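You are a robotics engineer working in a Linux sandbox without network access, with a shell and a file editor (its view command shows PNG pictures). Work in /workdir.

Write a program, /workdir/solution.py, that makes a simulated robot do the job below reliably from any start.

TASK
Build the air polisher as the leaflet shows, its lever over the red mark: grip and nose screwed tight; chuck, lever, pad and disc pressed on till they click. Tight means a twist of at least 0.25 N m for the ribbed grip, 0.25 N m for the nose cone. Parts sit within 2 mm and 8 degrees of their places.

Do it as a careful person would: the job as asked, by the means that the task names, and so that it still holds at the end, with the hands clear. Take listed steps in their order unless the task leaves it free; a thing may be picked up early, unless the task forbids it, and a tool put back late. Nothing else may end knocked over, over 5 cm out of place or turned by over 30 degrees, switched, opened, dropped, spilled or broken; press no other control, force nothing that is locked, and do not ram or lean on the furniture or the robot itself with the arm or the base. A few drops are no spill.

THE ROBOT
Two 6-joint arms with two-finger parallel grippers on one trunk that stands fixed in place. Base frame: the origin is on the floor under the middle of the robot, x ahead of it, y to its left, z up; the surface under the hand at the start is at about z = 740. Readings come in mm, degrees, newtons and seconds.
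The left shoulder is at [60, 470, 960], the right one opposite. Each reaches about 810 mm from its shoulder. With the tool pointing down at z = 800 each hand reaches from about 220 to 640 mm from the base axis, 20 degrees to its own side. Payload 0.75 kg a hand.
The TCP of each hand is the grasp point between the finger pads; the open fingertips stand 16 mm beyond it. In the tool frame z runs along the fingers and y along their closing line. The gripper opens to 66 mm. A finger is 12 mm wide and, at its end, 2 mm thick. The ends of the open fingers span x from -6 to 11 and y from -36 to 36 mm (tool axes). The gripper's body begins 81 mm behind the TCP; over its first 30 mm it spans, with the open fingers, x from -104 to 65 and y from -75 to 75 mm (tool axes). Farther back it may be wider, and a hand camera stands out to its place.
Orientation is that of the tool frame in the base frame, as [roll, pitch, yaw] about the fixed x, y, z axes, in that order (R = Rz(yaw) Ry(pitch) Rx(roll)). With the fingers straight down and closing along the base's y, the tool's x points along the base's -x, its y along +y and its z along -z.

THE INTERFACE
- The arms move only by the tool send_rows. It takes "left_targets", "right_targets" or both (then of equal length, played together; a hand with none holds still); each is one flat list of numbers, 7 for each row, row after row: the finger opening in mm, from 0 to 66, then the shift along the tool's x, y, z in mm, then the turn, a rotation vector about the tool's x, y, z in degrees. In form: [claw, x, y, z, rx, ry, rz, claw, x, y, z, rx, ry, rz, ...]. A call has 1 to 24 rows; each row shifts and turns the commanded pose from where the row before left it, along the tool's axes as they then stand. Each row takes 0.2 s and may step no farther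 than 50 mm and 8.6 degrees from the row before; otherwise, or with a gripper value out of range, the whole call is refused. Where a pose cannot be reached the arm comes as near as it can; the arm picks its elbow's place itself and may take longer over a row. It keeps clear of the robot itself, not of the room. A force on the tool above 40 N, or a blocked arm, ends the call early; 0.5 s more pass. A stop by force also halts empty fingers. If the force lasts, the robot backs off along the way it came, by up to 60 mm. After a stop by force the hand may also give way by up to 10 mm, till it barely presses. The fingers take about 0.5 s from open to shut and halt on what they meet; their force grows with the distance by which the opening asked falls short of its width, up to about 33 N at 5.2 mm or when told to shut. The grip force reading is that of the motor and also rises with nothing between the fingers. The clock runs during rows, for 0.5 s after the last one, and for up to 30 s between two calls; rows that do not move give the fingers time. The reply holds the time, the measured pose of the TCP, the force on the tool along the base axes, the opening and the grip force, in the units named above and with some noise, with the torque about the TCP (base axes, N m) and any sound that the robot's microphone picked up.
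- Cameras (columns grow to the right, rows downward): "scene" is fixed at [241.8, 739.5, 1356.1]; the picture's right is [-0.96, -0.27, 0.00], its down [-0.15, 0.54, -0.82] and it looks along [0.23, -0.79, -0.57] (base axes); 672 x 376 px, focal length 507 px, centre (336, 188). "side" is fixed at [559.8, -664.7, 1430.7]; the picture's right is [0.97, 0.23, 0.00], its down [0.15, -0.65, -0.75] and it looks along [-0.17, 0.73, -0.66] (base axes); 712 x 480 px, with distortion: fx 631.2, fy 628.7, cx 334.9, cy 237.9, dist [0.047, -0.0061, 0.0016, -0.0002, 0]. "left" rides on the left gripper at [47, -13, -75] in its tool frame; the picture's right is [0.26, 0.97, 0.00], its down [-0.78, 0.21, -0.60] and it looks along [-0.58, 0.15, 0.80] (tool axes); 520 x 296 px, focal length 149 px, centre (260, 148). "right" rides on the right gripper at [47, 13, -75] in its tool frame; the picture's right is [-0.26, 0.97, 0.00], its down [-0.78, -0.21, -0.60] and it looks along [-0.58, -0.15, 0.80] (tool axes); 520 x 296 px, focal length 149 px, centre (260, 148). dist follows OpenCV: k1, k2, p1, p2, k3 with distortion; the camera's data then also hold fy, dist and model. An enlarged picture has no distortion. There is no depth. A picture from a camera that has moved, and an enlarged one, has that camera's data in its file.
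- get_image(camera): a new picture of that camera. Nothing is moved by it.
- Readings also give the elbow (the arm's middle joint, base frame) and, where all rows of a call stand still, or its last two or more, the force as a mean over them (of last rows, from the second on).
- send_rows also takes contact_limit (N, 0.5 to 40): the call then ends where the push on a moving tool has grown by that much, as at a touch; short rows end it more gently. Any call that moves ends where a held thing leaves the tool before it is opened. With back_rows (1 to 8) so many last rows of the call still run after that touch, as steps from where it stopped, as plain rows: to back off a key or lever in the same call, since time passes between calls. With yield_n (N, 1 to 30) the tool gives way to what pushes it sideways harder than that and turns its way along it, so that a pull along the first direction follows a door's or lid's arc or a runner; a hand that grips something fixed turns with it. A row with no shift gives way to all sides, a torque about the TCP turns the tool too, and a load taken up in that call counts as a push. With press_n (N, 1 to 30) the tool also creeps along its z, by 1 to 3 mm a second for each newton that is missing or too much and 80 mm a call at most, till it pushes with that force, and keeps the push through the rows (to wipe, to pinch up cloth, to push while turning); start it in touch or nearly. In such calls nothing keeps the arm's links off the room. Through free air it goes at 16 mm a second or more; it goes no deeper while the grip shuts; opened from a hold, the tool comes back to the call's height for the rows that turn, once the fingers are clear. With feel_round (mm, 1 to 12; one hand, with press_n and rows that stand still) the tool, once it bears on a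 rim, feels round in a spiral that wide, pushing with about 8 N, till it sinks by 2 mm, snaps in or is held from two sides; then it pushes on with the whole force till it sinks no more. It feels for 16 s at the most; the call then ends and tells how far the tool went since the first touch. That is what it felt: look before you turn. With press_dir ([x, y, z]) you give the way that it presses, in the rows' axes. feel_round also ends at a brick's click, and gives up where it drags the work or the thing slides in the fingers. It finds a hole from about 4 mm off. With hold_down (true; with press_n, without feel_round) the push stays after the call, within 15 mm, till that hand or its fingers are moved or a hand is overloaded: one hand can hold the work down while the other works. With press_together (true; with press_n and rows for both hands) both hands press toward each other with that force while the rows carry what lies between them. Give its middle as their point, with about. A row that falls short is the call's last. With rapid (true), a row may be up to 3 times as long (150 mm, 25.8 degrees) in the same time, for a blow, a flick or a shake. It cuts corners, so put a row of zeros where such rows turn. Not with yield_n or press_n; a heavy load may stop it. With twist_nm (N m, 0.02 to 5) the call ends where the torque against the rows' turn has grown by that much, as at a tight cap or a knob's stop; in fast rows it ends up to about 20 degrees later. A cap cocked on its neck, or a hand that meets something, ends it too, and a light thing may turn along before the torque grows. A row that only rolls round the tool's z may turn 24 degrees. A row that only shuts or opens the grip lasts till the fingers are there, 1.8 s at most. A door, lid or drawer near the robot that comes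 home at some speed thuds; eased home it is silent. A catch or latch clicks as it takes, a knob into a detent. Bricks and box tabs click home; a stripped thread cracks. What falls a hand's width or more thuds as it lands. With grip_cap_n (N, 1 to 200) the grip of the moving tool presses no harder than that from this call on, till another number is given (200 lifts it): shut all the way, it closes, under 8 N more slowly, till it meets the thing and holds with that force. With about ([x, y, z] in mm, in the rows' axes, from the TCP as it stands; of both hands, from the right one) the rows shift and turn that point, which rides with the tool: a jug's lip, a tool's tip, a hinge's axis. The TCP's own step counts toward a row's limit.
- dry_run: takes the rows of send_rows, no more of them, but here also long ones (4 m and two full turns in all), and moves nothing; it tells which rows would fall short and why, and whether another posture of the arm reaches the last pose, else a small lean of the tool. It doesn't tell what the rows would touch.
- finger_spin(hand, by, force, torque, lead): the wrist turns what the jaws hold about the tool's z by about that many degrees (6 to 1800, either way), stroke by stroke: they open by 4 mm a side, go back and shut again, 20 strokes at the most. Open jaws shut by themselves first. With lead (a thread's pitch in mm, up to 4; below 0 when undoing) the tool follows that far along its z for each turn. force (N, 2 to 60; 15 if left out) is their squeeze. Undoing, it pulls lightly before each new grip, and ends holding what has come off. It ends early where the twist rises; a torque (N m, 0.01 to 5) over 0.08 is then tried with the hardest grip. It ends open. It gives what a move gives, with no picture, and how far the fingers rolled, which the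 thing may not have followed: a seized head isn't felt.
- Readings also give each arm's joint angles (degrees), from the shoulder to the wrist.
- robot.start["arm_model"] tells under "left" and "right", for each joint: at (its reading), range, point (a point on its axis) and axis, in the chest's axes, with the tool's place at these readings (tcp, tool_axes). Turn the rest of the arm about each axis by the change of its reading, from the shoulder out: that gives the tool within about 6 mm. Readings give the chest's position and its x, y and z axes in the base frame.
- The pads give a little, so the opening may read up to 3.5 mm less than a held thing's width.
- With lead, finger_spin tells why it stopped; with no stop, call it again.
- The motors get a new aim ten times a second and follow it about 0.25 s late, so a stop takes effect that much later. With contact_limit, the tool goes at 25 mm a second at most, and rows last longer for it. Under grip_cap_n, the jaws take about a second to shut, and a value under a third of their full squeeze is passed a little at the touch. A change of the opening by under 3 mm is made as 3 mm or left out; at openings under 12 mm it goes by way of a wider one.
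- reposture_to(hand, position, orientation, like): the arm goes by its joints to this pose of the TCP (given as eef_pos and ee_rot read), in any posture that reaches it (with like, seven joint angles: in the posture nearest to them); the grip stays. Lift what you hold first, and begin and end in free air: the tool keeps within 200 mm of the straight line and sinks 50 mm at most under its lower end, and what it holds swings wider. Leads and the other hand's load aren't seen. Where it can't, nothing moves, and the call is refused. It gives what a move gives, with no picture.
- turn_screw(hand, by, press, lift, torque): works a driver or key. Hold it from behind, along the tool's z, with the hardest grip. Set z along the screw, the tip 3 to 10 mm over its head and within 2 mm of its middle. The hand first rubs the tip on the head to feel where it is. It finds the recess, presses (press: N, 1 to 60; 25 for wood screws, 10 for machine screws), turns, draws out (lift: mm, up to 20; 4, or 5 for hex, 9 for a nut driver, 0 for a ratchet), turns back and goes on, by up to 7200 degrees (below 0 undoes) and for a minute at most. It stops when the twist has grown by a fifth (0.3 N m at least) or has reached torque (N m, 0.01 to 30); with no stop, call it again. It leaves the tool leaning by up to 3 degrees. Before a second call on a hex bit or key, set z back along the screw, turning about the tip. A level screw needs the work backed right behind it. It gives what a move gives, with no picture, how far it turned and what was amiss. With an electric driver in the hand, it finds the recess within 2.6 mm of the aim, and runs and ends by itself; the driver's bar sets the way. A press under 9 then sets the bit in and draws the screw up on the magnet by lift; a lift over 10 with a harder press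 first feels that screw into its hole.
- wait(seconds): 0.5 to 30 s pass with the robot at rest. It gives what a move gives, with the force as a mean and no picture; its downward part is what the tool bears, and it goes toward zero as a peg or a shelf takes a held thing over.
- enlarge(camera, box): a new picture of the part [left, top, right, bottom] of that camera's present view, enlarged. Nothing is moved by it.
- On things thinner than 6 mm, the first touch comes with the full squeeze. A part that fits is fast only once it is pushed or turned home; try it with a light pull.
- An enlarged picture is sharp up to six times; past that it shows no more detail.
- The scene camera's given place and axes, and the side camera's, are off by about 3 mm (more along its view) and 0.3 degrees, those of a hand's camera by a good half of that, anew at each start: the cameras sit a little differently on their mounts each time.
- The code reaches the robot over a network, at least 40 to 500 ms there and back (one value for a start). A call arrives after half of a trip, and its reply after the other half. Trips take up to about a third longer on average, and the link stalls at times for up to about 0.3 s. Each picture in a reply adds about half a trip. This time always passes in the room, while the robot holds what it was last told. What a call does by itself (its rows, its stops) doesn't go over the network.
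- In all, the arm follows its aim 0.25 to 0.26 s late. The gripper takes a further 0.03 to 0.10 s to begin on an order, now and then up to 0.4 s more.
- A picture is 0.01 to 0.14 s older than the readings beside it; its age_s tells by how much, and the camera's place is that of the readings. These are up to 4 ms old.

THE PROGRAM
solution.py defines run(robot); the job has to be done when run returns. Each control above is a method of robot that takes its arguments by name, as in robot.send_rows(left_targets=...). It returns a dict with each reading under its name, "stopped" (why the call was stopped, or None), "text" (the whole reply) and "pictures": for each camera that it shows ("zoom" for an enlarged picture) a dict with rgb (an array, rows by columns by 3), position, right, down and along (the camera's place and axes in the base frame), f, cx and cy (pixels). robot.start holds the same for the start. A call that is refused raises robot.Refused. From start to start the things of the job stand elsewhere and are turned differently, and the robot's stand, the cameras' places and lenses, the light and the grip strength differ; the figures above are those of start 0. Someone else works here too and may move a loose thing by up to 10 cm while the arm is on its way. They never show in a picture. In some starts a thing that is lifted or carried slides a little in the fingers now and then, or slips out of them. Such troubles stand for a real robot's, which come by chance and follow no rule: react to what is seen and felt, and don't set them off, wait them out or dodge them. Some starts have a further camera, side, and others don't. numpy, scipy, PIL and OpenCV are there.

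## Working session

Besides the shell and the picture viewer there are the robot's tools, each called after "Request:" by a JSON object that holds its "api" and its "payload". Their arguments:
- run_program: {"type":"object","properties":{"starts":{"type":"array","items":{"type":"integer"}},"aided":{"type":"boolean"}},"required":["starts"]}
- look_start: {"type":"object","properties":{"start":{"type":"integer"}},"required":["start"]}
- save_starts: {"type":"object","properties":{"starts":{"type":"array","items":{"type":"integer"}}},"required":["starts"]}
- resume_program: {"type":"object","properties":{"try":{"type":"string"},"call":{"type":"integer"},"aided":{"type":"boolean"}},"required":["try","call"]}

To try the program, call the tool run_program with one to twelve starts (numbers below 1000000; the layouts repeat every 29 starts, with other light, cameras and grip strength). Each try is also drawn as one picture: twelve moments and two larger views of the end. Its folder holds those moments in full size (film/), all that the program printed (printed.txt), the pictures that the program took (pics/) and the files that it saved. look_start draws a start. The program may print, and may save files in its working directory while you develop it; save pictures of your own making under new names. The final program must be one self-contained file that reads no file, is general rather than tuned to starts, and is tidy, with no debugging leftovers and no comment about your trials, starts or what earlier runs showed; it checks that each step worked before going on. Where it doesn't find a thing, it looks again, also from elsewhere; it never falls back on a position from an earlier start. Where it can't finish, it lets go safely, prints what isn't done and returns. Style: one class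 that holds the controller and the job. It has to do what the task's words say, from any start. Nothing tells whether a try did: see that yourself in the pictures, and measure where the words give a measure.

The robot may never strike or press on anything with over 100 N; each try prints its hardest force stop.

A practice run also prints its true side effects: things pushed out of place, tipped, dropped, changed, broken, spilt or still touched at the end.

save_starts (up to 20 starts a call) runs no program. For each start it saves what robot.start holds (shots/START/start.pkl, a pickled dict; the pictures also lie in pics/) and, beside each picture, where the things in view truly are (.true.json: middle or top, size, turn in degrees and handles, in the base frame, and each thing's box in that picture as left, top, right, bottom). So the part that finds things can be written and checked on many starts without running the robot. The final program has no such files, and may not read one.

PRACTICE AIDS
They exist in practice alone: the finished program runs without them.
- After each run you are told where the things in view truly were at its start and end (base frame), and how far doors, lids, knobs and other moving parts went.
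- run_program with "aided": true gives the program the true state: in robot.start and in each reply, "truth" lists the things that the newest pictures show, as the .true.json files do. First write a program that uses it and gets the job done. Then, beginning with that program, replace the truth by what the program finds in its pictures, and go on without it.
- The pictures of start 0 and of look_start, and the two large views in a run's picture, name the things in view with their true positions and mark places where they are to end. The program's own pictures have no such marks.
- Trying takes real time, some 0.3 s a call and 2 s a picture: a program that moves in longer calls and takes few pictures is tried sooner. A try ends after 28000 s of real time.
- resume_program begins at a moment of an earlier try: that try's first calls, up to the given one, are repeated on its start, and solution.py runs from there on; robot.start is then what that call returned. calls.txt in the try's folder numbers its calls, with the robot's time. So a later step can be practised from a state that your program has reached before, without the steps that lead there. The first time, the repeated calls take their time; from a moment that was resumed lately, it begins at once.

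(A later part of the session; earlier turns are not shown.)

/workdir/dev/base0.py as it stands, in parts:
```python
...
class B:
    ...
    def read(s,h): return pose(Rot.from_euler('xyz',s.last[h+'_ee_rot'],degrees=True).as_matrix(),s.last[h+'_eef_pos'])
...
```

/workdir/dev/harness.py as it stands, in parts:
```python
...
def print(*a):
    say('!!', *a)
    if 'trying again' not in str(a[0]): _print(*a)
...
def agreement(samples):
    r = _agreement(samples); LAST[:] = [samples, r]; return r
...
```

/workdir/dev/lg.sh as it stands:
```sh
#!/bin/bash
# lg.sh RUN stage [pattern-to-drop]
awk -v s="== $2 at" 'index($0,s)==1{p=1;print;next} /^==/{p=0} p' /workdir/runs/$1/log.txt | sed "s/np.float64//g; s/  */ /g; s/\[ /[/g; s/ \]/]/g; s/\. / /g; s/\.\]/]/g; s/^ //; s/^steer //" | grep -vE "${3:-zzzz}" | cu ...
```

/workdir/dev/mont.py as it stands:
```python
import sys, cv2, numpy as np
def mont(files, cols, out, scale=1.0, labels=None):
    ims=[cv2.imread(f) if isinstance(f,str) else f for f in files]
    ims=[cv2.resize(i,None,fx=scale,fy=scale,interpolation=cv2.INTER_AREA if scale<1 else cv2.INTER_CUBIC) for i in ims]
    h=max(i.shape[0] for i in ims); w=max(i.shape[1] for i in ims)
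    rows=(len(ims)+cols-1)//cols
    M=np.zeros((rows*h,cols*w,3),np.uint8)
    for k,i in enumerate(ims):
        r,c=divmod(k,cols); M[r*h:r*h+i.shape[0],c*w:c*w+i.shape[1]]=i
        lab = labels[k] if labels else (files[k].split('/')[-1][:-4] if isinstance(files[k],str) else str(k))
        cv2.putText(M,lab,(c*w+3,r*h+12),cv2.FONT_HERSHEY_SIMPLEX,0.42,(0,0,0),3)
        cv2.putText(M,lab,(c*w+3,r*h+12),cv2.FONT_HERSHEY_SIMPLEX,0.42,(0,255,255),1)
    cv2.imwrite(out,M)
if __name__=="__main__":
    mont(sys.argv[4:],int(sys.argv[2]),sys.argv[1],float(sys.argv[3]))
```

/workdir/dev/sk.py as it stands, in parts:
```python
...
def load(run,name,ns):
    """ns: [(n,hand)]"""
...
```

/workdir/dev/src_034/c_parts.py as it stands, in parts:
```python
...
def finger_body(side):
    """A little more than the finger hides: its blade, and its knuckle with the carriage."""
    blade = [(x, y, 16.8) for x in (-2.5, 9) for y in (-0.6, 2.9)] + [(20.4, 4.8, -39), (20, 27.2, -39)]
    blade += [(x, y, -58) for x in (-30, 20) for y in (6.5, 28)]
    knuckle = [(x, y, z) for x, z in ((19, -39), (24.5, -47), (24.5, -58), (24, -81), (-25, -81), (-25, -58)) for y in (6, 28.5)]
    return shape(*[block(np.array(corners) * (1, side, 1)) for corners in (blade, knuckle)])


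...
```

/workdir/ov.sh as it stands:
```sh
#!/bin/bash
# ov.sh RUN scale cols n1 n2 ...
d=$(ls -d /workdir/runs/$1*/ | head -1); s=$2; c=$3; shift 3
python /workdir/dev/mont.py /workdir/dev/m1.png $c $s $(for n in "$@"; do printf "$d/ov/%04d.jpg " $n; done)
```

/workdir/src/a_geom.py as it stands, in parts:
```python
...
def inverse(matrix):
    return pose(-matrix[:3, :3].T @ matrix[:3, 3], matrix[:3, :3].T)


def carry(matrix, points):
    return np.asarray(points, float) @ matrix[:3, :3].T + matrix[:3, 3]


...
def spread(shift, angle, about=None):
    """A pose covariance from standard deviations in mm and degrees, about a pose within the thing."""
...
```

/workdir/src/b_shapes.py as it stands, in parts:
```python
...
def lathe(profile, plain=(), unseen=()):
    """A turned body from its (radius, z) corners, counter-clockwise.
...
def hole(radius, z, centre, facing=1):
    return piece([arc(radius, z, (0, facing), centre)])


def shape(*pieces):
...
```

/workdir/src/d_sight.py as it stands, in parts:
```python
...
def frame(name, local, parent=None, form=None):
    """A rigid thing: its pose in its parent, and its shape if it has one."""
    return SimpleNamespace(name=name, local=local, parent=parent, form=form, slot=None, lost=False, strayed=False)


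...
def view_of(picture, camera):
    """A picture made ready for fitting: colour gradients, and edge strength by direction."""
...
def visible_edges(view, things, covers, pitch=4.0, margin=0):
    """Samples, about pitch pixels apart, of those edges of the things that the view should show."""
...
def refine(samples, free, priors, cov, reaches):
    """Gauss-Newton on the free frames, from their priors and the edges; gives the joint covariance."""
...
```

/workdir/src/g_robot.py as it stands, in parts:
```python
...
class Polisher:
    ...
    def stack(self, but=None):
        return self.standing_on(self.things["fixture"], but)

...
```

View /workdir/dev/m1.png

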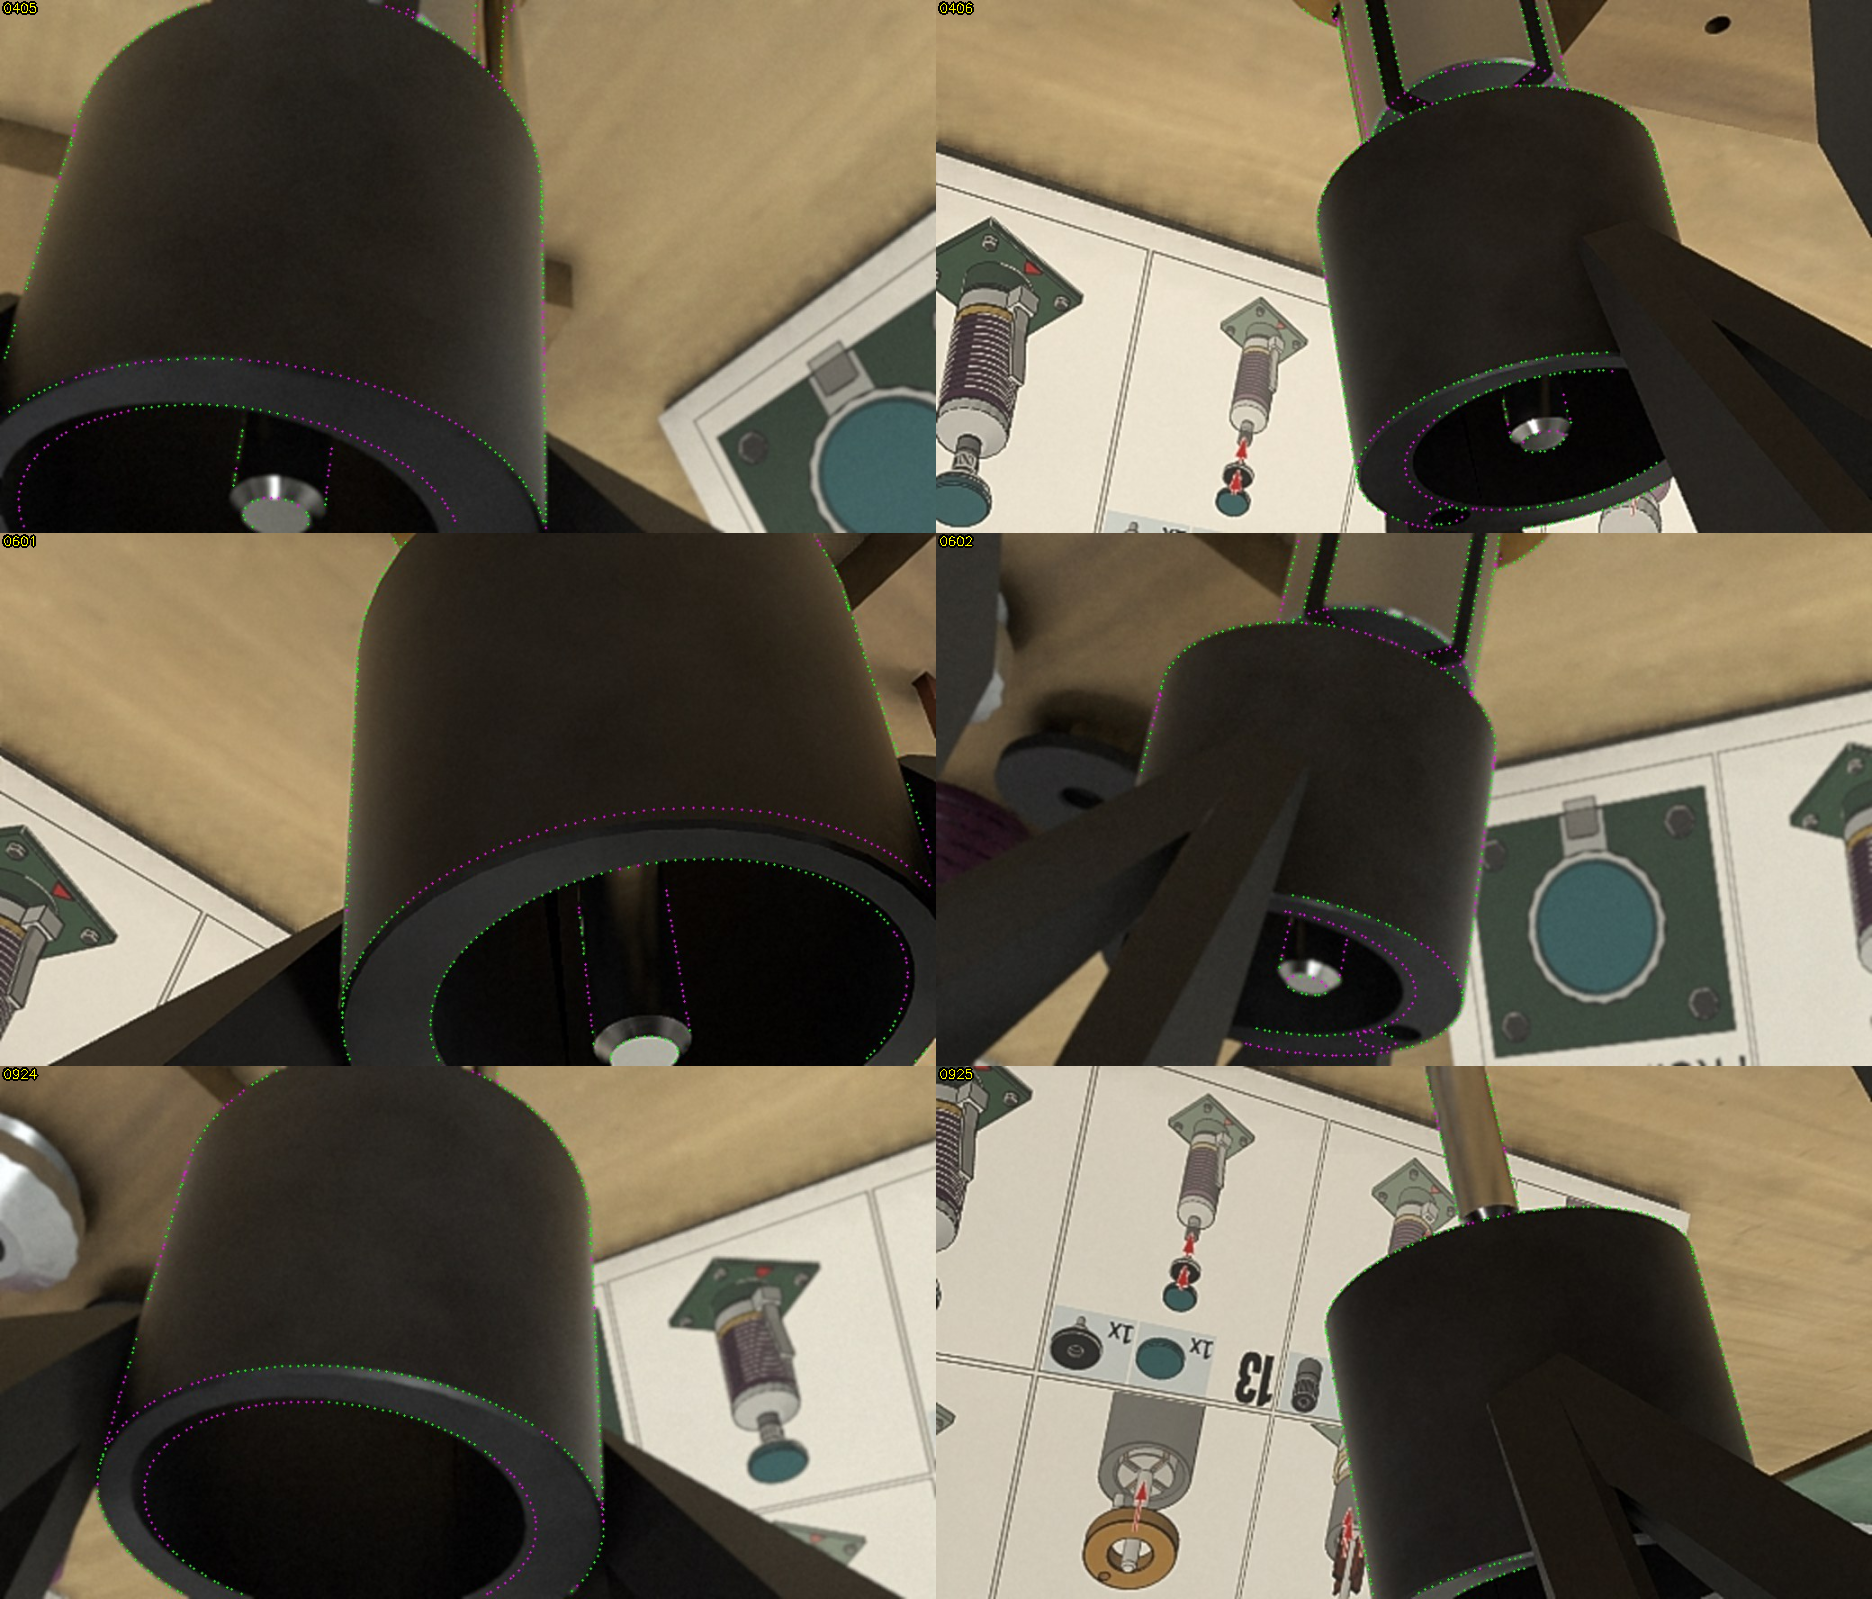

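```bash
cd /workdir; cat src/b_shapes.py | sed -n 1,165p; cat dev/held.py | head -40
```

```text
# ---------------------------------------------------------------- shapes

SPACING = 0.6


def piece(curves=(), hulls=()):
    """Curves and flanks are looked for in pictures; bands and hulls hide what lies behind them; the skin is kept clear of."""
    return SimpleNamespace(curves=list(curves), hulls=list(hulls), flanks=[], bands=[], skin=[])


def arc(radius, z, outward=(0, 1), centre=(0, 0)):
    angle = np.linspace(0, 2 * np.pi, int(2 * np.pi * radius / SPACING), endpoint=False)
    radial = np.stack([np.cos(angle), np.sin(angle), 0 * angle], axis=1)
    return radial * radius + (*centre, z), np.cross(UP, radial), radial * outward[0] + UP * outward[1]


def segment(start, end, outward):
    start, end = np.asarray(start, float), np.asarray(end, float)
    count = max(2, int(np.linalg.norm(end - start) / SPACING))
    points = start + np.outer((np.arange(count) + 0.5) / count, end - start)
    return points, np.tile(unit(end - start), (count, 1)), np.tile(unit(np.asarray(outward, float)), (count, 1))


def lathe(profile, plain=(), unseen=()):
    """A turned body from its (radius, z) corners, counter-clockwise.

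    Corners listed in plain show no edge, and neither do the outlines that begin at those in unseen.
    """
    corners = np.array(profile, float)
    ahead = np.roll(corners, -1, axis=0)
    normals = unit((ahead - corners)[:, ::-1] * (1, -1))
    made = piece()
    for index, (corner, following) in enumerate(zip(corners, ahead)):
        if corner[0] > 0 and index not in plain:
            made.curves.append(arc(*corner, outward=unit(normals[index] + normals[index - 1])))
        if corner[0] > 0 or following[0] > 0:
            made.bands.append((*corner, *following))
            for radius, z in np.linspace(corner, following, int(np.linalg.norm(following - corner) / 8) + 1, endpoint=False):
                made.skin += [heading(angle) * radius + UP * z for angle in np.arange(0, 360, 15 if radius > 10 else 45) * DEG]
        if normals[index, 0] > 0.5 and following[1] - corner[1] > 2 and index not in unseen:
            made.flanks.append((*corner, *following))
    return made


def block(corners, seen=lambda start, end: True):
    """A convex body from its corners; seen picks the edges that show."""
    hull = ConvexHull(np.array(corners, float))
    made = piece(hulls=[np.unique(hull.equations.round(6), axis=0)])
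    for face, neighbours in enumerate(hull.neighbors):
        for slot, other in enumerate(neighbours):
            normals = hull.equations[[face, other], :3]
            start, end = hull.points[np.delete(hull.simplices[face], slot)]
            if other > face and normals[0] @ normals[1] < 0.9:
                made.skin += list(np.linspace(start, end, int(np.linalg.norm(end - start) / 6) + 2))
                made.curves += [segment(start, end, normals.sum(axis=0))] * bool(seen(start, end))
    return made


def prism(outline, low, high, **options):
    return block([(x, y, z) for x, y in outline for z in (low, high)], **options)


def rectangle(x0, x1, y0, y1):
    return [(x0, y0), (x1, y0), (x1, y1), (x0, y1)]


def hexagon(flats, centre=(0, 0), start=0.0):
    return [centre + heading(start + k * np.pi / 3)[:2] * flats / np.sqrt(3) for k in range(6)]


def mark(outline, z, closed=True):
    """Lines drawn on a face that looks up."""
    pairs = list(zip(outline, [*outline[1:], outline[0]]))[:None if closed else -1]
    return piece([segment((*start, z), (*end, z), UP) for start, end in pairs])


def hole(radius, z, centre, facing=1):
    return piece([arc(radius, z, (0, facing), centre)])


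def shape(*pieces):
    curves = [curve for each in pieces for curve in each.curves]
    columns = [np.concatenate([np.zeros((0, 3))] + [curve[k] for curve in curves]) for k in range(3)]
    return SimpleNamespace(
        points=columns[0], tangents=columns[1], outward=columns[2],
        labels=np.repeat(np.arange(len(curves)), [len(curve[0]) for curve in curves]), curves=len(curves),
        flanks=[flank for each in pieces for flank in each.flanks],
        bands=np.array([band for each in pieces for band in each.bands]).reshape(-1, 4),
        hulls=[hull for each in pieces for hull in each.hulls],
        skin=np.reshape([point for each in pieces for point in each.skin], (-1, 3)))


def gaps_to(form, points):
    """About how far each point is from the convex bodies of a shape; negative inside."""
    return np.min([(points @ planes[:, :3].T + planes[:, 3]).max(axis=1) for planes in form.hulls], axis=0)


def middle_of(form):
    return (form.skin.min(axis=0) + form.skin.max(axis=0)) / 2


def size_of(form):
    return np.ptp(form.skin, axis=0).max()


def resting_poses(form, flat, even):
    """The poses in which a shape can lie still or lean on something, with its middle over the origin of the floor.

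    A flat one can lie on its sides too; an even one looks the same when it is turned over.
    """
    centre = middle_of(form)
    hull = ConvexHull(form.skin[:, ::2].round(1))
    turns = [(side * np.pi / 2, 0, 0) for side in (-1, 1)[even:] if flat]
    for (x, z, offset), ends in zip(hull.equations, hull.points[hull.simplices]):
        reach, height = (ends - centre[::2]) @ (z, -x), -offset - centre[::2] @ (x, z)
        repeated = (even and z > 0.01) or ((even or not flat) and x < -0.01)
        if reach.min() < 2 and reach.max() > -2 and np.ptp(reach) > 0.5 * height and not repeated:
            turns.append((0, np.arctan2(x, -z), 0))
    turns += [(0, tilt, 0) for tilt in np.array([0, 30, 60, 120][:4 - even]) * DEG if all(abs(tilt - each[1]) > 0.1 or each[0] for each in turns)]
    return [pose((*(-rotation @ centre)[:2], -(form.skin @ rotation[2]).min()), rotation) for rotation in map(turn, turns)]


def outline_of(form, eye):
    """Points, tangents, outward directions and curve numbers of all edges, for an eye in the shape's frame."""
    found = [(form.points, form.tangents, form.outward, form.labels)]
    for index, (r0, z0, r1, z1) in enumerate(form.flanks):
        slope = (r1 - r0) / (z1 - z0)
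        cosine = (r0 + slope * (eye[2] - z0)) / max(np.hypot(*eye[:2]), 1e-6)
        for side in (-1, 1) if abs(cosine) < 1 else ():
            radial = heading(np.arctan2(eye[1], eye[0]) + side * np.arccos(cosine))
            line = segment(radial * r0 + UP * z0, radial * r1 + UP * z1, radial - UP * slope)
            found.append((*line, np.full(len(line[0]), form.curves + index)))
    return [np.concatenate(column) for column in zip(*found)]


def hides(form, points, eye):
    """Whether the shape lies between each point and the eye (all in the shape's frame)."""
    rays = eye - points
    hidden = np.zeros(len(points), bool)
    with np.errstate(all="ignore"):
        for planes in form.hulls:
            rate = rays @ planes[:, :3].T
            reach = -(points @ planes[:, :3].T + planes[:, 3]) / rate
            enter = np.where(rate < 0, reach, 0).max(axis=1)
            hidden |= np.maximum(enter, 0) < np.minimum(np.where(rate >= 0, reach, 1).min(axis=1), 1)
        if len(form.bands):
            flat = (rays[:, :2] ** 2).sum(axis=1)
            lead = (rays[:, :2] * points[:, :2]).sum(axis=1)
            square = (points[:, :2] ** 2).sum(axis=1)
            near = np.flatnonzero(square - lead ** 2 / flat < form.bands[:, 0].max() ** 2)
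            flat, lead, square, z, climb = (each[near, None] for each in (flat, lead, square, points[:, 2], rays[:, 2]))
            r0, z0, r1, z1 = form.bands.T
            slope = (r1 - r0) / np.where(z1 == z0, 1, z1 - z0)
            radius = r0 + slope * (z - z0)
            a, b, c = flat - (slope * climb) ** 2, lead - radius * slope * climb, square - radius ** 2
            t = (z0 - z) / climb
            span = np.sqrt(square + 2 * t * lead + t * t * flat)
            hit = (z1 == z0) & (t > 0) & (t < 1) & ((span - r0) * (span - r1) <= 0)
            for sign in (-1, 1):
                t = (-b + sign * np.sqrt(b * b - a * c)) / a
                hit |= (z1 != z0) & (t > 0) & (t < 1) & ((z + t * climb - z0) * (z + t * climb - z1) <= 0)
            hidden[near] |= hit.any(axis=1)
    return hidden


# offline see_held on saved views: held.py RUN snap name hand n1 n2
exec(''.join(open(f).read() for f in sorted(__import__('glob').glob('/workdir/src/[a-g]_*.py'))))
import pickle,sys
np.set_printoptions(precision=2,suppress=True)
def restore(run,snap,name,hand,n1,n2,back=(0,0,0)):
    job=Polisher.__new__(Polisher); job.__dict__.update(pickle.load(open(f'/workdir/runs/{run}/snap_{snap}.pkl','rb'))[1]); job.robot=None
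    for t in job.things.values(): t.form=SHAPES[t.kind]; t.strayed=False
    arm=job.arms[hand]; views=[]
    for a,n in ((arm,n1),(job.other(arm),n2)):
        d=pickle.load(open('/workdir/runs/%s/ov/%04d.pkl'%(run,n),'rb')); k=0 if a.hand=='left' else 1
        T=d['tools'][k]; a.camera.local=inverse(T)@d['camera']; q=job.posture(a,T); a.angles=q; a.play=inverse(forward(a.chain,q+a.offsets)[0])@inverse(a.base.local)@T; a.tool.local=inverse(a.base.local)@T
        for f,P in zip(a.fingers,d['fingers'][2*k:2*k+2]): f.local=inverse(T)@P
        job.doubt(a.tool,spread(.15,.08))
        views.append(view_of(dict(rgb=d['rgb'],f=d['f'],cx=d['centre'][0]+.5,cy=d['centre'][1]+.5),a.camera))
    for k,t in job.things.items():
        if k!=name: t.local=d['things'][k][1] if t.parent is None else inverse(d['things'][t.parent.name][1])@d['things'][k][1]
    part=job.things[name]; arm.held=part; arm.hold=hold_of(STEPS[name],np.eye(3),arm=arm); job.hand_over(part,arm.tool,LEVEL,d['things'][name][1]); part.local=shifted(part.local,-np.array(back))
    job.doubt(part,job.slide(arm,(1.8,.35,1.8),(1.1,4,1.1)))
    return job,arm,views
if __name__=='__main__':
    for args in [('033_start0','turn_vane_3','vane 3','left',559,560),('033_start16','chuck','pad','right',1230,1231),('033_start16','chuck','pad','right',1233,1234),('033_start0','chuck','pad','right',1340,1341),('033_start0','chuck','pad','right',1352,1353)]:
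        job,arm,views=restore(*args); a=arm.held.local; ad=job.adopt
        job.adopt=lambda o:(print('  ',[(round(x.evidence),round(x.mean,2).item(),round(x.least,2).item()) for x in o]),ad(o))[1]
        job.see_held(arm,views); print(args[2],carry(arm.held.local,arm.hold.held_at)-carry(a,arm.hold.held_at),turn_of(arm.held.local@inverse(a))/DEG,[agreement(visible_edges(v,[arm.held],job.covers(v))).mean().round(2) for v in views])
```

```bash
cd /workdir; cat > dev/bore.py <<'E'
exec(''.join(open(f).read() for f in sorted(__import__('glob').glob('/workdir/src/[a-g]_*.py'))))
import pickle,sys,re
tiles=[]
for run in sys.argv[1:]:
    L=open(f'/workdir/runs/{run}/log.txt').read()
    seg=L[L.index('== cylinder'):L.index('== turn vane 1')]
    a=re.findall(r'refit cylinder #(\d+)',seg); g=re.findall(r'guess cylinder #(\d+)\S+ n=\d+ \S+ #(\d+)',seg)[-1]
    for n in (a[1],g[0],g[1]):
        d=pickle.load(open('/workdir/runs/%s/ov/%04d.pkl'%(run,int(n)),'rb')); P=d['things']['cylinder'][1]
        S=7; xs=np.arange(-27*S,27*S)/S; X,Y=np.meshgrid(xs,xs); pts=carry(P,np.stack([X,-Y,0*X+40],-1)); loc=carry(inverse(d['camera']),pts); px=loc[...,:2]/loc[...,2:]*d['f']+d['centre']
        im=cv2.remap(np.ascontiguousarray(d['rgb'][...,::-1]),np.float32(px[...,0]),np.float32(px[...,1]),cv2.INTER_CUBIC); im=np.uint8(255*(im/255.)**0.55)
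        for r,cx in ((23.9,0),(18.5,-1.5),(2.7,20)):
            for t in np.arange(0,6.28,2.0/r): cv2.circle(im,(int(round((27+cx+r*np.cos(t))*S)),int(round((27+r*np.sin(t))*S))),1,(0,255,0),-1)
        cv2.putText(im,run[-2:]+' '+n,(3,15),0,.5,(0,255,255)); tiles.append(im)
cv2.imwrite('/workdir/dev/m1.png',np.vstack([np.hstack(tiles[k::3]) for k in range(3)]))
E
python dev/bore.py 040_start{32,33,34,37,41}
```

```text
(no output)
```

View /workdir/dev/m1.png

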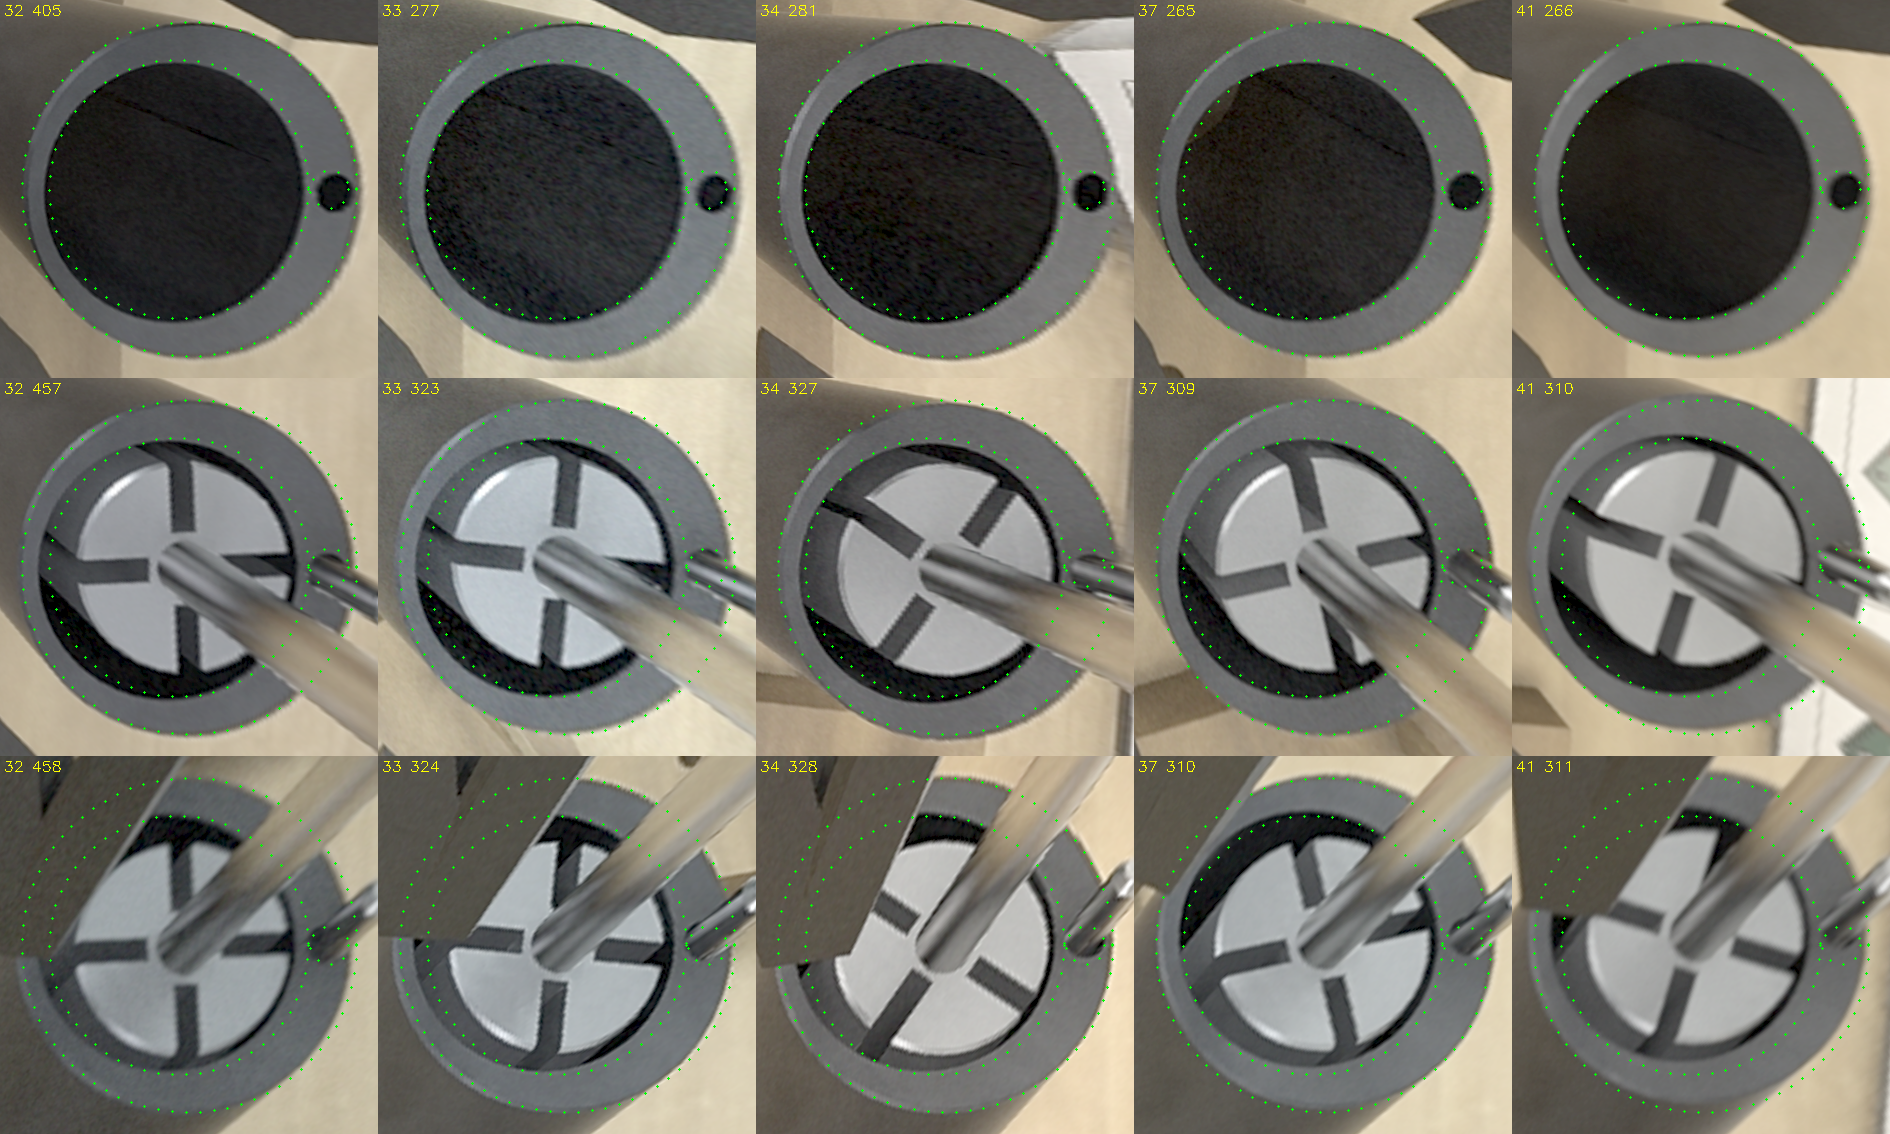

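```bash
cd /workdir; cat > dev/bore2.py <<'E'
exec(''.join(open(f).read() for f in sorted(__import__('glob').glob('/workdir/src/[a-g]_*.py'))))
import pickle,sys,re
def load(run,n):
    d=pickle.load(open('/workdir/runs/%s/ov/%04d.pkl'%(run,int(n)),'rb'))
    v=view_of(dict(rgb=d['rgb'],f=d['f'],cx=d['centre'][0]+.5,cy=d['centre'][1]+.5),frame('c',d['camera']))
    return d,v,[frame('finger',P,None,finger_body(s)) for P,s in zip(d['fingers'],(-1,1,-1,1))]
def score(form,name,data,sig=(1.5,1.5)):
    out=[]
    for d,v,cov in data:
        t=frame('t',d['things'][name][1],None,form); pr=[t.local]
        for r in ((8,6,4,3),(3,2,1.5,1,1)):
            s=visible_edges(v,[t],cov); refine(s,[t],pr,spread(*sig),r)
        out.append(agreement(visible_edges(v,[t],cov)).mean())
    return np.mean(out)
if __name__=='__main__':
    data=[]
    for run in sys.argv[1:]:
        L=open(f'/workdir/runs/{run}/log.txt').read(); seg=L[L.index('== cylinder'):L.index('== turn vane 1')]
        a=re.findall(r'refit cylinder #(\d+)',seg); data+=[load(run,n) for n in a[1:4]]
    def cyl(e=-3,r=18.5,R=23.9,c=0,h=40,p=20,pr=2.7):
        return shape(lathe([(17,0),(R,0),(R,h-c),(R-c,h),(17,h)],plain=(0,4)) if c else lathe([(17,0),(R,0),(R,h),(17,h)],plain=(0,3)),hole(r,h,(e,0)),hole(pr,h,(p,0)))
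    for k in [dict(e=e) for e in (-1.5,-2.5,-2.75,-3,-3.25)]+[dict(r=r) for r in (18.2,18.35,18.65)]+[dict(R=r) for r in (23.7,24,24.1)]+[dict(c=c) for c in (.5,.8,1)]+[dict(h=h) for h in (39.5,40.5)]+[dict(pr=x) for x in (2.55,2.85)]+[dict(p=x) for x in (19.8,20.2)]:
        print(k,'%.3f'%score(cyl(**k),'cylinder',data),flush=True)
E
python dev/bore2.py 040_start{32,33,34,37,41,43,40}
```

```text
{'e': -1.5} 0.510
{'e': -2.5} 0.593
{'e': -2.75} 0.586
{'e': -3} 0.599
{'e': -3.25} 0.599
{'r': 18.2} 0.578
{'r': 18.35} 0.585
{'r': 18.65} 0.597
{'R': 23.7} 0.600
{'R': 24} 0.589
{'R': 24.1} 0.579
{'c': 0.5} 0.571
{'c': 0.8} 0.511
{'c': 1} 0.473
{'h': 39.5} 0.589
{'h': 40.5} 0.600
{'pr': 2.55} 0.599
{'pr': 2.85} 0.598
{'p': 19.8} 0.598
{'p': 20.2} 0.599
```

```bash
cd /workdir; dev/lg.sh 040_start40 lever '^settle|^fit' 110 | sed -n '14,75p'; dev/lg.sh 040_start30 lever '^settle|^fit' 130 | sed -n '14,110p' | grep -v refit
```

```text
travel #1273 r [453 -1 865] off [1 -2 -0] q [58 49 56 -29 63 72]
refit pin+16 #1274R n=445 0.43 
refit pin+16 #1275L n=529 0.47 
refit lever #1274R n=87 0.53 #1275L n=58 0.36 
refit pin+16 #1277R n=698 0.42 
refit pin+16 #1278L n=573 0.45 
refit lever #1277R n=74 0.38 #1278L n=85 0.51 
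enter tail
#1279 r [1.3 -1.8 4.6] -> [0.9 0.1 -0.9] F [-5.1, -8.8, 0.0]
#1280 r [0.9 0.1 -0.9] -> [-0.3 0.8 2.7] F [-4.7, -6.7, -0.6]
#1281 r [-0.3 0.8 2.7] -> [1.5 0.2 3] F [2.0, 3.3, 1.0]
#1282 r [1.5 0.2 3] -> [0.1 -1.3 -1] F [2.8, 4.3, 0.8]
#1283 r [0.1 -1.3 -1] -> [-0.2 -0.3 -1] F [2.4, 2.8, 1.6]
#1284 r [0.6 1 4.8] -> [0.6 0.5 2.2] F [2.0, 3.3, 1.8]
#1285 r [0.6 0.5 2.2] -> [0.6 0.4 1.8] F [0.3, 4.7, 5.8]
#1286 r [-1.4 -2.6 -11.4] -> [-0.1 -1.7 -0.3] F [-4.4, -7.9, -1.2]
#1287 r [0.7 -0.5 4.7] -> [-0.6 -1 0.6] F [1.9, 5.7, 0.7]
refit pin+16 #1288R n=790 0.45 
refit pin+16 #1289L n=583 0.46 
refit lever #1288R n=91 0.34 #1289L n=86 0.52 
#1290 r [0.7 -0.9 2.9] -> [1.2 0.2 2.7] F [0.2, 1.7, 0.9]
#1291 r [1.2 0.2 2.7] -> [1.3 1.3 2.9] F [1.5, 2.6, 2.0]
#1292 r [1.3 1.3 2.9] -> [0.1 -0.4 -0.1] F [2.1, 3.3, 0.5]
#1293 r [1 0.9 5.7] -> [1.1 0.5 1.1] F [1.3, 3.7, 6.1]
refit pin+16 #1294R n=768 0.43 
refit pin+16 #1295L n=579 0.45 
refit lever #1294R n=82 0.35 #1295L n=81 0.56 ('WIDE', [42, 42, 15, 43]) 
#1296 r [-1.1 -2.2 -11.6] -> [-0.2 0.3 1.6] F [-5.0, -7.2, -0.9]
#1297 r [0.6 1.5 6.6] -> [1.5 0.7 5.5] F [2.0, 3.7, 1.4]
#1298 r [1.5 0.7 5.5] -> [0.9 -0.7 -0.7] F [3.0, 4.2, 0.6]
refit pin+16 #1299R n=818 0.45 
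refit pin+16 #1300L n=607 0.48 
refit lever #1299R n=91 0.34 #1300L n=87 0.52 
#1301 r [1.3 0.2 2] -> [0.4 -0.3 0.9] F [3.0, 3.9, 1.1]
#1302 r [0.4 -0.3 0.9] -> [-0.5 -1 -1.3] F [2.3, 4.4, 0.5]
#1303 r [-1.3 -2.2 -6.3] -> [1.1 0.8 4.1] F [-3.6, -5.9, -0.6]
#1304 r [1.9 1.9 9.1] -> [0.4 1.3 3.1] F [2.5, 4.0, 1.6]
#1305 r [0.4 1.3 3.1] -> [0.2 0.5 1.7] F [2.6, 4.3, 1.0]
#1306 r [0.2 0.5 1.7] -> [-0.3 -0.4 -0.2] F [2.9, 4.4, -0.6]
#1307 r [0.6 0.9 5.6] -> [1.4 -0 1.9] F [1.8, 5.6, 5.2]
#1308 r [1.4 -0 1.9] -> [1.4 -0.1 1.9] F [5.7, 9.5, 4.8]
#1309 r [-0.6 -3.2 -11.3] -> [-0.9 -2.3 -2.4] F [-4.7, -5.9, -0.5]
#1310 r [-0.1 -1.2 2.6] -> [-1 -0.8 -0.2] F [3.5, 4.8, 1.0]
refit pin+16 #1311R n=820 0.45 
refit pin+16 #1312L n=605 0.48 
refit lever #1311R n=94 0.34 #1312L n=87 0.51 
#1313 r [-0.9 -0.8 1.7] -> [-1.4 -1.2 -1.4] F [2.7, 5.7, 0.7]
#1314 r [-2.2 -2.3 -6.4] -> [-0.3 -1 -0.7] F [-3.7, -7.0, -0.7]
#1315 r [0.4 0.1 4.3] -> [0 0.2 2.3] F [2.5, 4.2, 0.5]
#1316 r [0 0.2 2.3] -> [-0.4 -0.4 -0.8] F [1.8, 3.3, 0.3]
#1317 r [0.4 0.9 5] -> [0.5 0.9 2.2] F [2.7, 3.4, 2.4]
#1318 r [0.5 0.9 2.2] -> [1 1 2.2] F [1.5, 5.7, 5.8]
#1319 r [-0.9 -2 -11] -> [0.5 -0.3 0.6] F [-3.6, -5.9, -1.0]
#1320 r [1.3 0.9 5.6] -> [0.5 0.5 2.9] F [2.9, 4.0, 1.2]
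#1321 r [0.5 0.5 2.9] -> [0.4 0.4 0.8] F [2.9, 4.7, 1.0]
refit pin+16 #1322R n=827 0.46 
refit pin+16 #1323L n=600 0.47 
refit lever #1322R n=92 0.35 #1323L n=89 0.45 ('kept1', [44, 44, 15, 40]) 
#1324 r [2.1 1.3 3.4] -> [0.7 -0.8 0] F [1.9, 4.1, 0.5]
#1325 r [0.7 -0.8 0] -> [0 -1.1 -1.3] F [3.2, 3.1, 1.5]
#1326 r [-0.7 -2.3 -6.3] -> [-1.1 -0.4 -1.2] F [-4.3, -7.2, -1.4]
#1327 r [-0.4 0.7 3.8] -> [-0.8 -1.5 -1.7] F [3.8, 6.0, -0.7]
enter tail
#1787 r [1.1 0.1 4.6] -> [1.4 1 4.2] F [0.8, 2.4, 1.8]
#1788 r [1.4 1 4.2] -> [-0.1 -0.2 0.6] F [3.4, 4.5, -0.3]
#1789 r [0.7 1.1 6.4] -> [0.8 1.1 3] F [-0.9, -1.5, 0.3]
#1790 r [0.8 1.1 3] -> [0.9 1 2.7] F [2.7, 7.5, 7.8]
#1791 r [-1.1 -2 -10.5] -> [0.1 -0.7 0.9] F [-7.1, -9.9, -0.4]
#1792 r [0.9 0.5 5.9] -> [0.6 0.2 2.3] F [-6.4, -8.2, 0.6]
#1793 r [0.6 0.2 2.3] -> [0.6 0.6 1.9] F [4.0, 6.0, 0.9]
#1796 r [1.3 1.2 3.5] -> [-0.1 0.4 1] F [3.5, 6.8, 0.2]
#1797 r [0.8 1.7 6.8] -> [0.2 -0.4 0.7] F [4.8, 8.2, 1.4]
in [0.11 -0.07 -3.05]
#1800 r [0.1 1.8 8.2] -> [-0.2 2.1 5.3] F [0.7, 4.4, 4.1]
#1801 r [-0.2 2.1 3.7] -> [0.1 2.1 2.4] F [2.1, 8.0, 8.5]
down [0.04 2.05 4.83] [2.1, 8.0, 8.5]
press 18 4 calls [-1.1 -1.2 -2.3] clicked False
grip #1807 r 27.9 27.7
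grip #1809 r 66.0 65.8
guess lever #1810R n=153 0.48 #1811L n=153 0.34 0 [80] at [455 -2 817] tilt 3 yaw -1
placed lever [0.79 0.9 1.07] [-1.97 2.31 -0.19] True tail yaw -2.7
travel #1814 r [453 -0 889] off [-0 -1 0] q [56 52 43 -19 74 65]
grip #1815 r 4 3.3
#1818 r [-0.7 -3.4 6.4] -> [-0.5 -2.4 1.7] F [-6.7, -9.2, -1.4]
#1819 r [-0.5 -2.4 1.7] -> [0.7 -0.5 1] F [2.3, 4.2, 1.9]
#1820 r [0.7 -0.5 1] -> [0.3 -0.6 0.1] F [-7.0, -10.1, -0.3]
#1821 r [0.6 -0.1 4.6] -> [0.7 1.1 4.1] F [-5.9, -9.2, -0.8]
#1822 r [0.7 1.1 4.1] -> [0.9 1.4 4] F [0.3, 1.6, 1.8]
#1828 stopped in row 2 (right hand): the force on the tool passed its limit at 40 N (the readings are from after the stop); the co
!! lever: stopped in row 2 (right hand): the force on the tool passed its limit at 40 N (the readings are from after the stop); th
grip #1831 r 4 3.3
grip #1833 r 66.0 66.0
hold right cost 3.6 lean 30 az 0 world-lean 28 at [-3 0 35] spot [2.5 0 7] room 20 0s
travel #1835 l [300 210 980] off [-1 -0 -0] q [58 -10 120 -25 54 59]
travel #1838 r [456 -1 902] off [2 1 0] q [57 49 46 -23 70 61]
#1842 r [1 2.9 7.5] -> [-0.1 0.5 0.7] F [0.0, -1.2, 1.4]
#1843 r [-0.1 0.5 3.7] -> [-0 -1 -0.9] F [-5.0, -8.0, 1.3]
#1844 r [-0.6 -1.9 -5.9] -> [1.4 -0.4 -1.4] F [-6.7, -9.3, 0.3]
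#1845 r [1.9 0.5 3.6] -> [-1.4 0.2 -1.1] F [2.7, 4.5, 0.8]
#1846 r [-1.9 -0.7 -6.1] -> [1.5 0.2 0.9] F [-4.1, -6.5, 0.4]
#1847 r [2.1 1.2 5.9] -> [-0.3 -1.5 -2.6] F [3.5, 7.1, -0.1]
#1848 r [-0.9 -2.4 -7.6] -> [1.3 0.1 2.8] F [-6.1, -9.1, 0.2]
#1849 r [1.9 1.1 7.8] -> [0.4 0.2 1.4] F [3.3, 5.4, 0.3]
#1850 r [0.4 0.2 1.4] -> [0.4 -0.1 0.9] F [3.5, 4.9, 0.7]
grip #1851 r 0.0 11.9
travel #1853 l [446 131 877] off [-1 -0 1] q [33 27 93 29 47 -71]
down [-0.34 0.97 1.1] [0.8, 1.3, 2.7]
#1854 heard: snap
press 18 2 calls [-1.5 -0.7 -3.5] clicked True
grip #1857 r 27.9 27.7
grip #1859 r 66.0 65.8
guess lever #1860R n=148 0.56 #1861L n=146 0.33 0 [87] at [453 -1 815] tilt 2 yaw -2
placed lever [-0.55 0.94 -0.79] [-2.14 0.25 -1.9] True tail yaw -0.6
```

```bash
cd /workdir; ./ov.sh 040_start40 0.9 2 1288 1289 1294 1295
```

```text
(no output)
```

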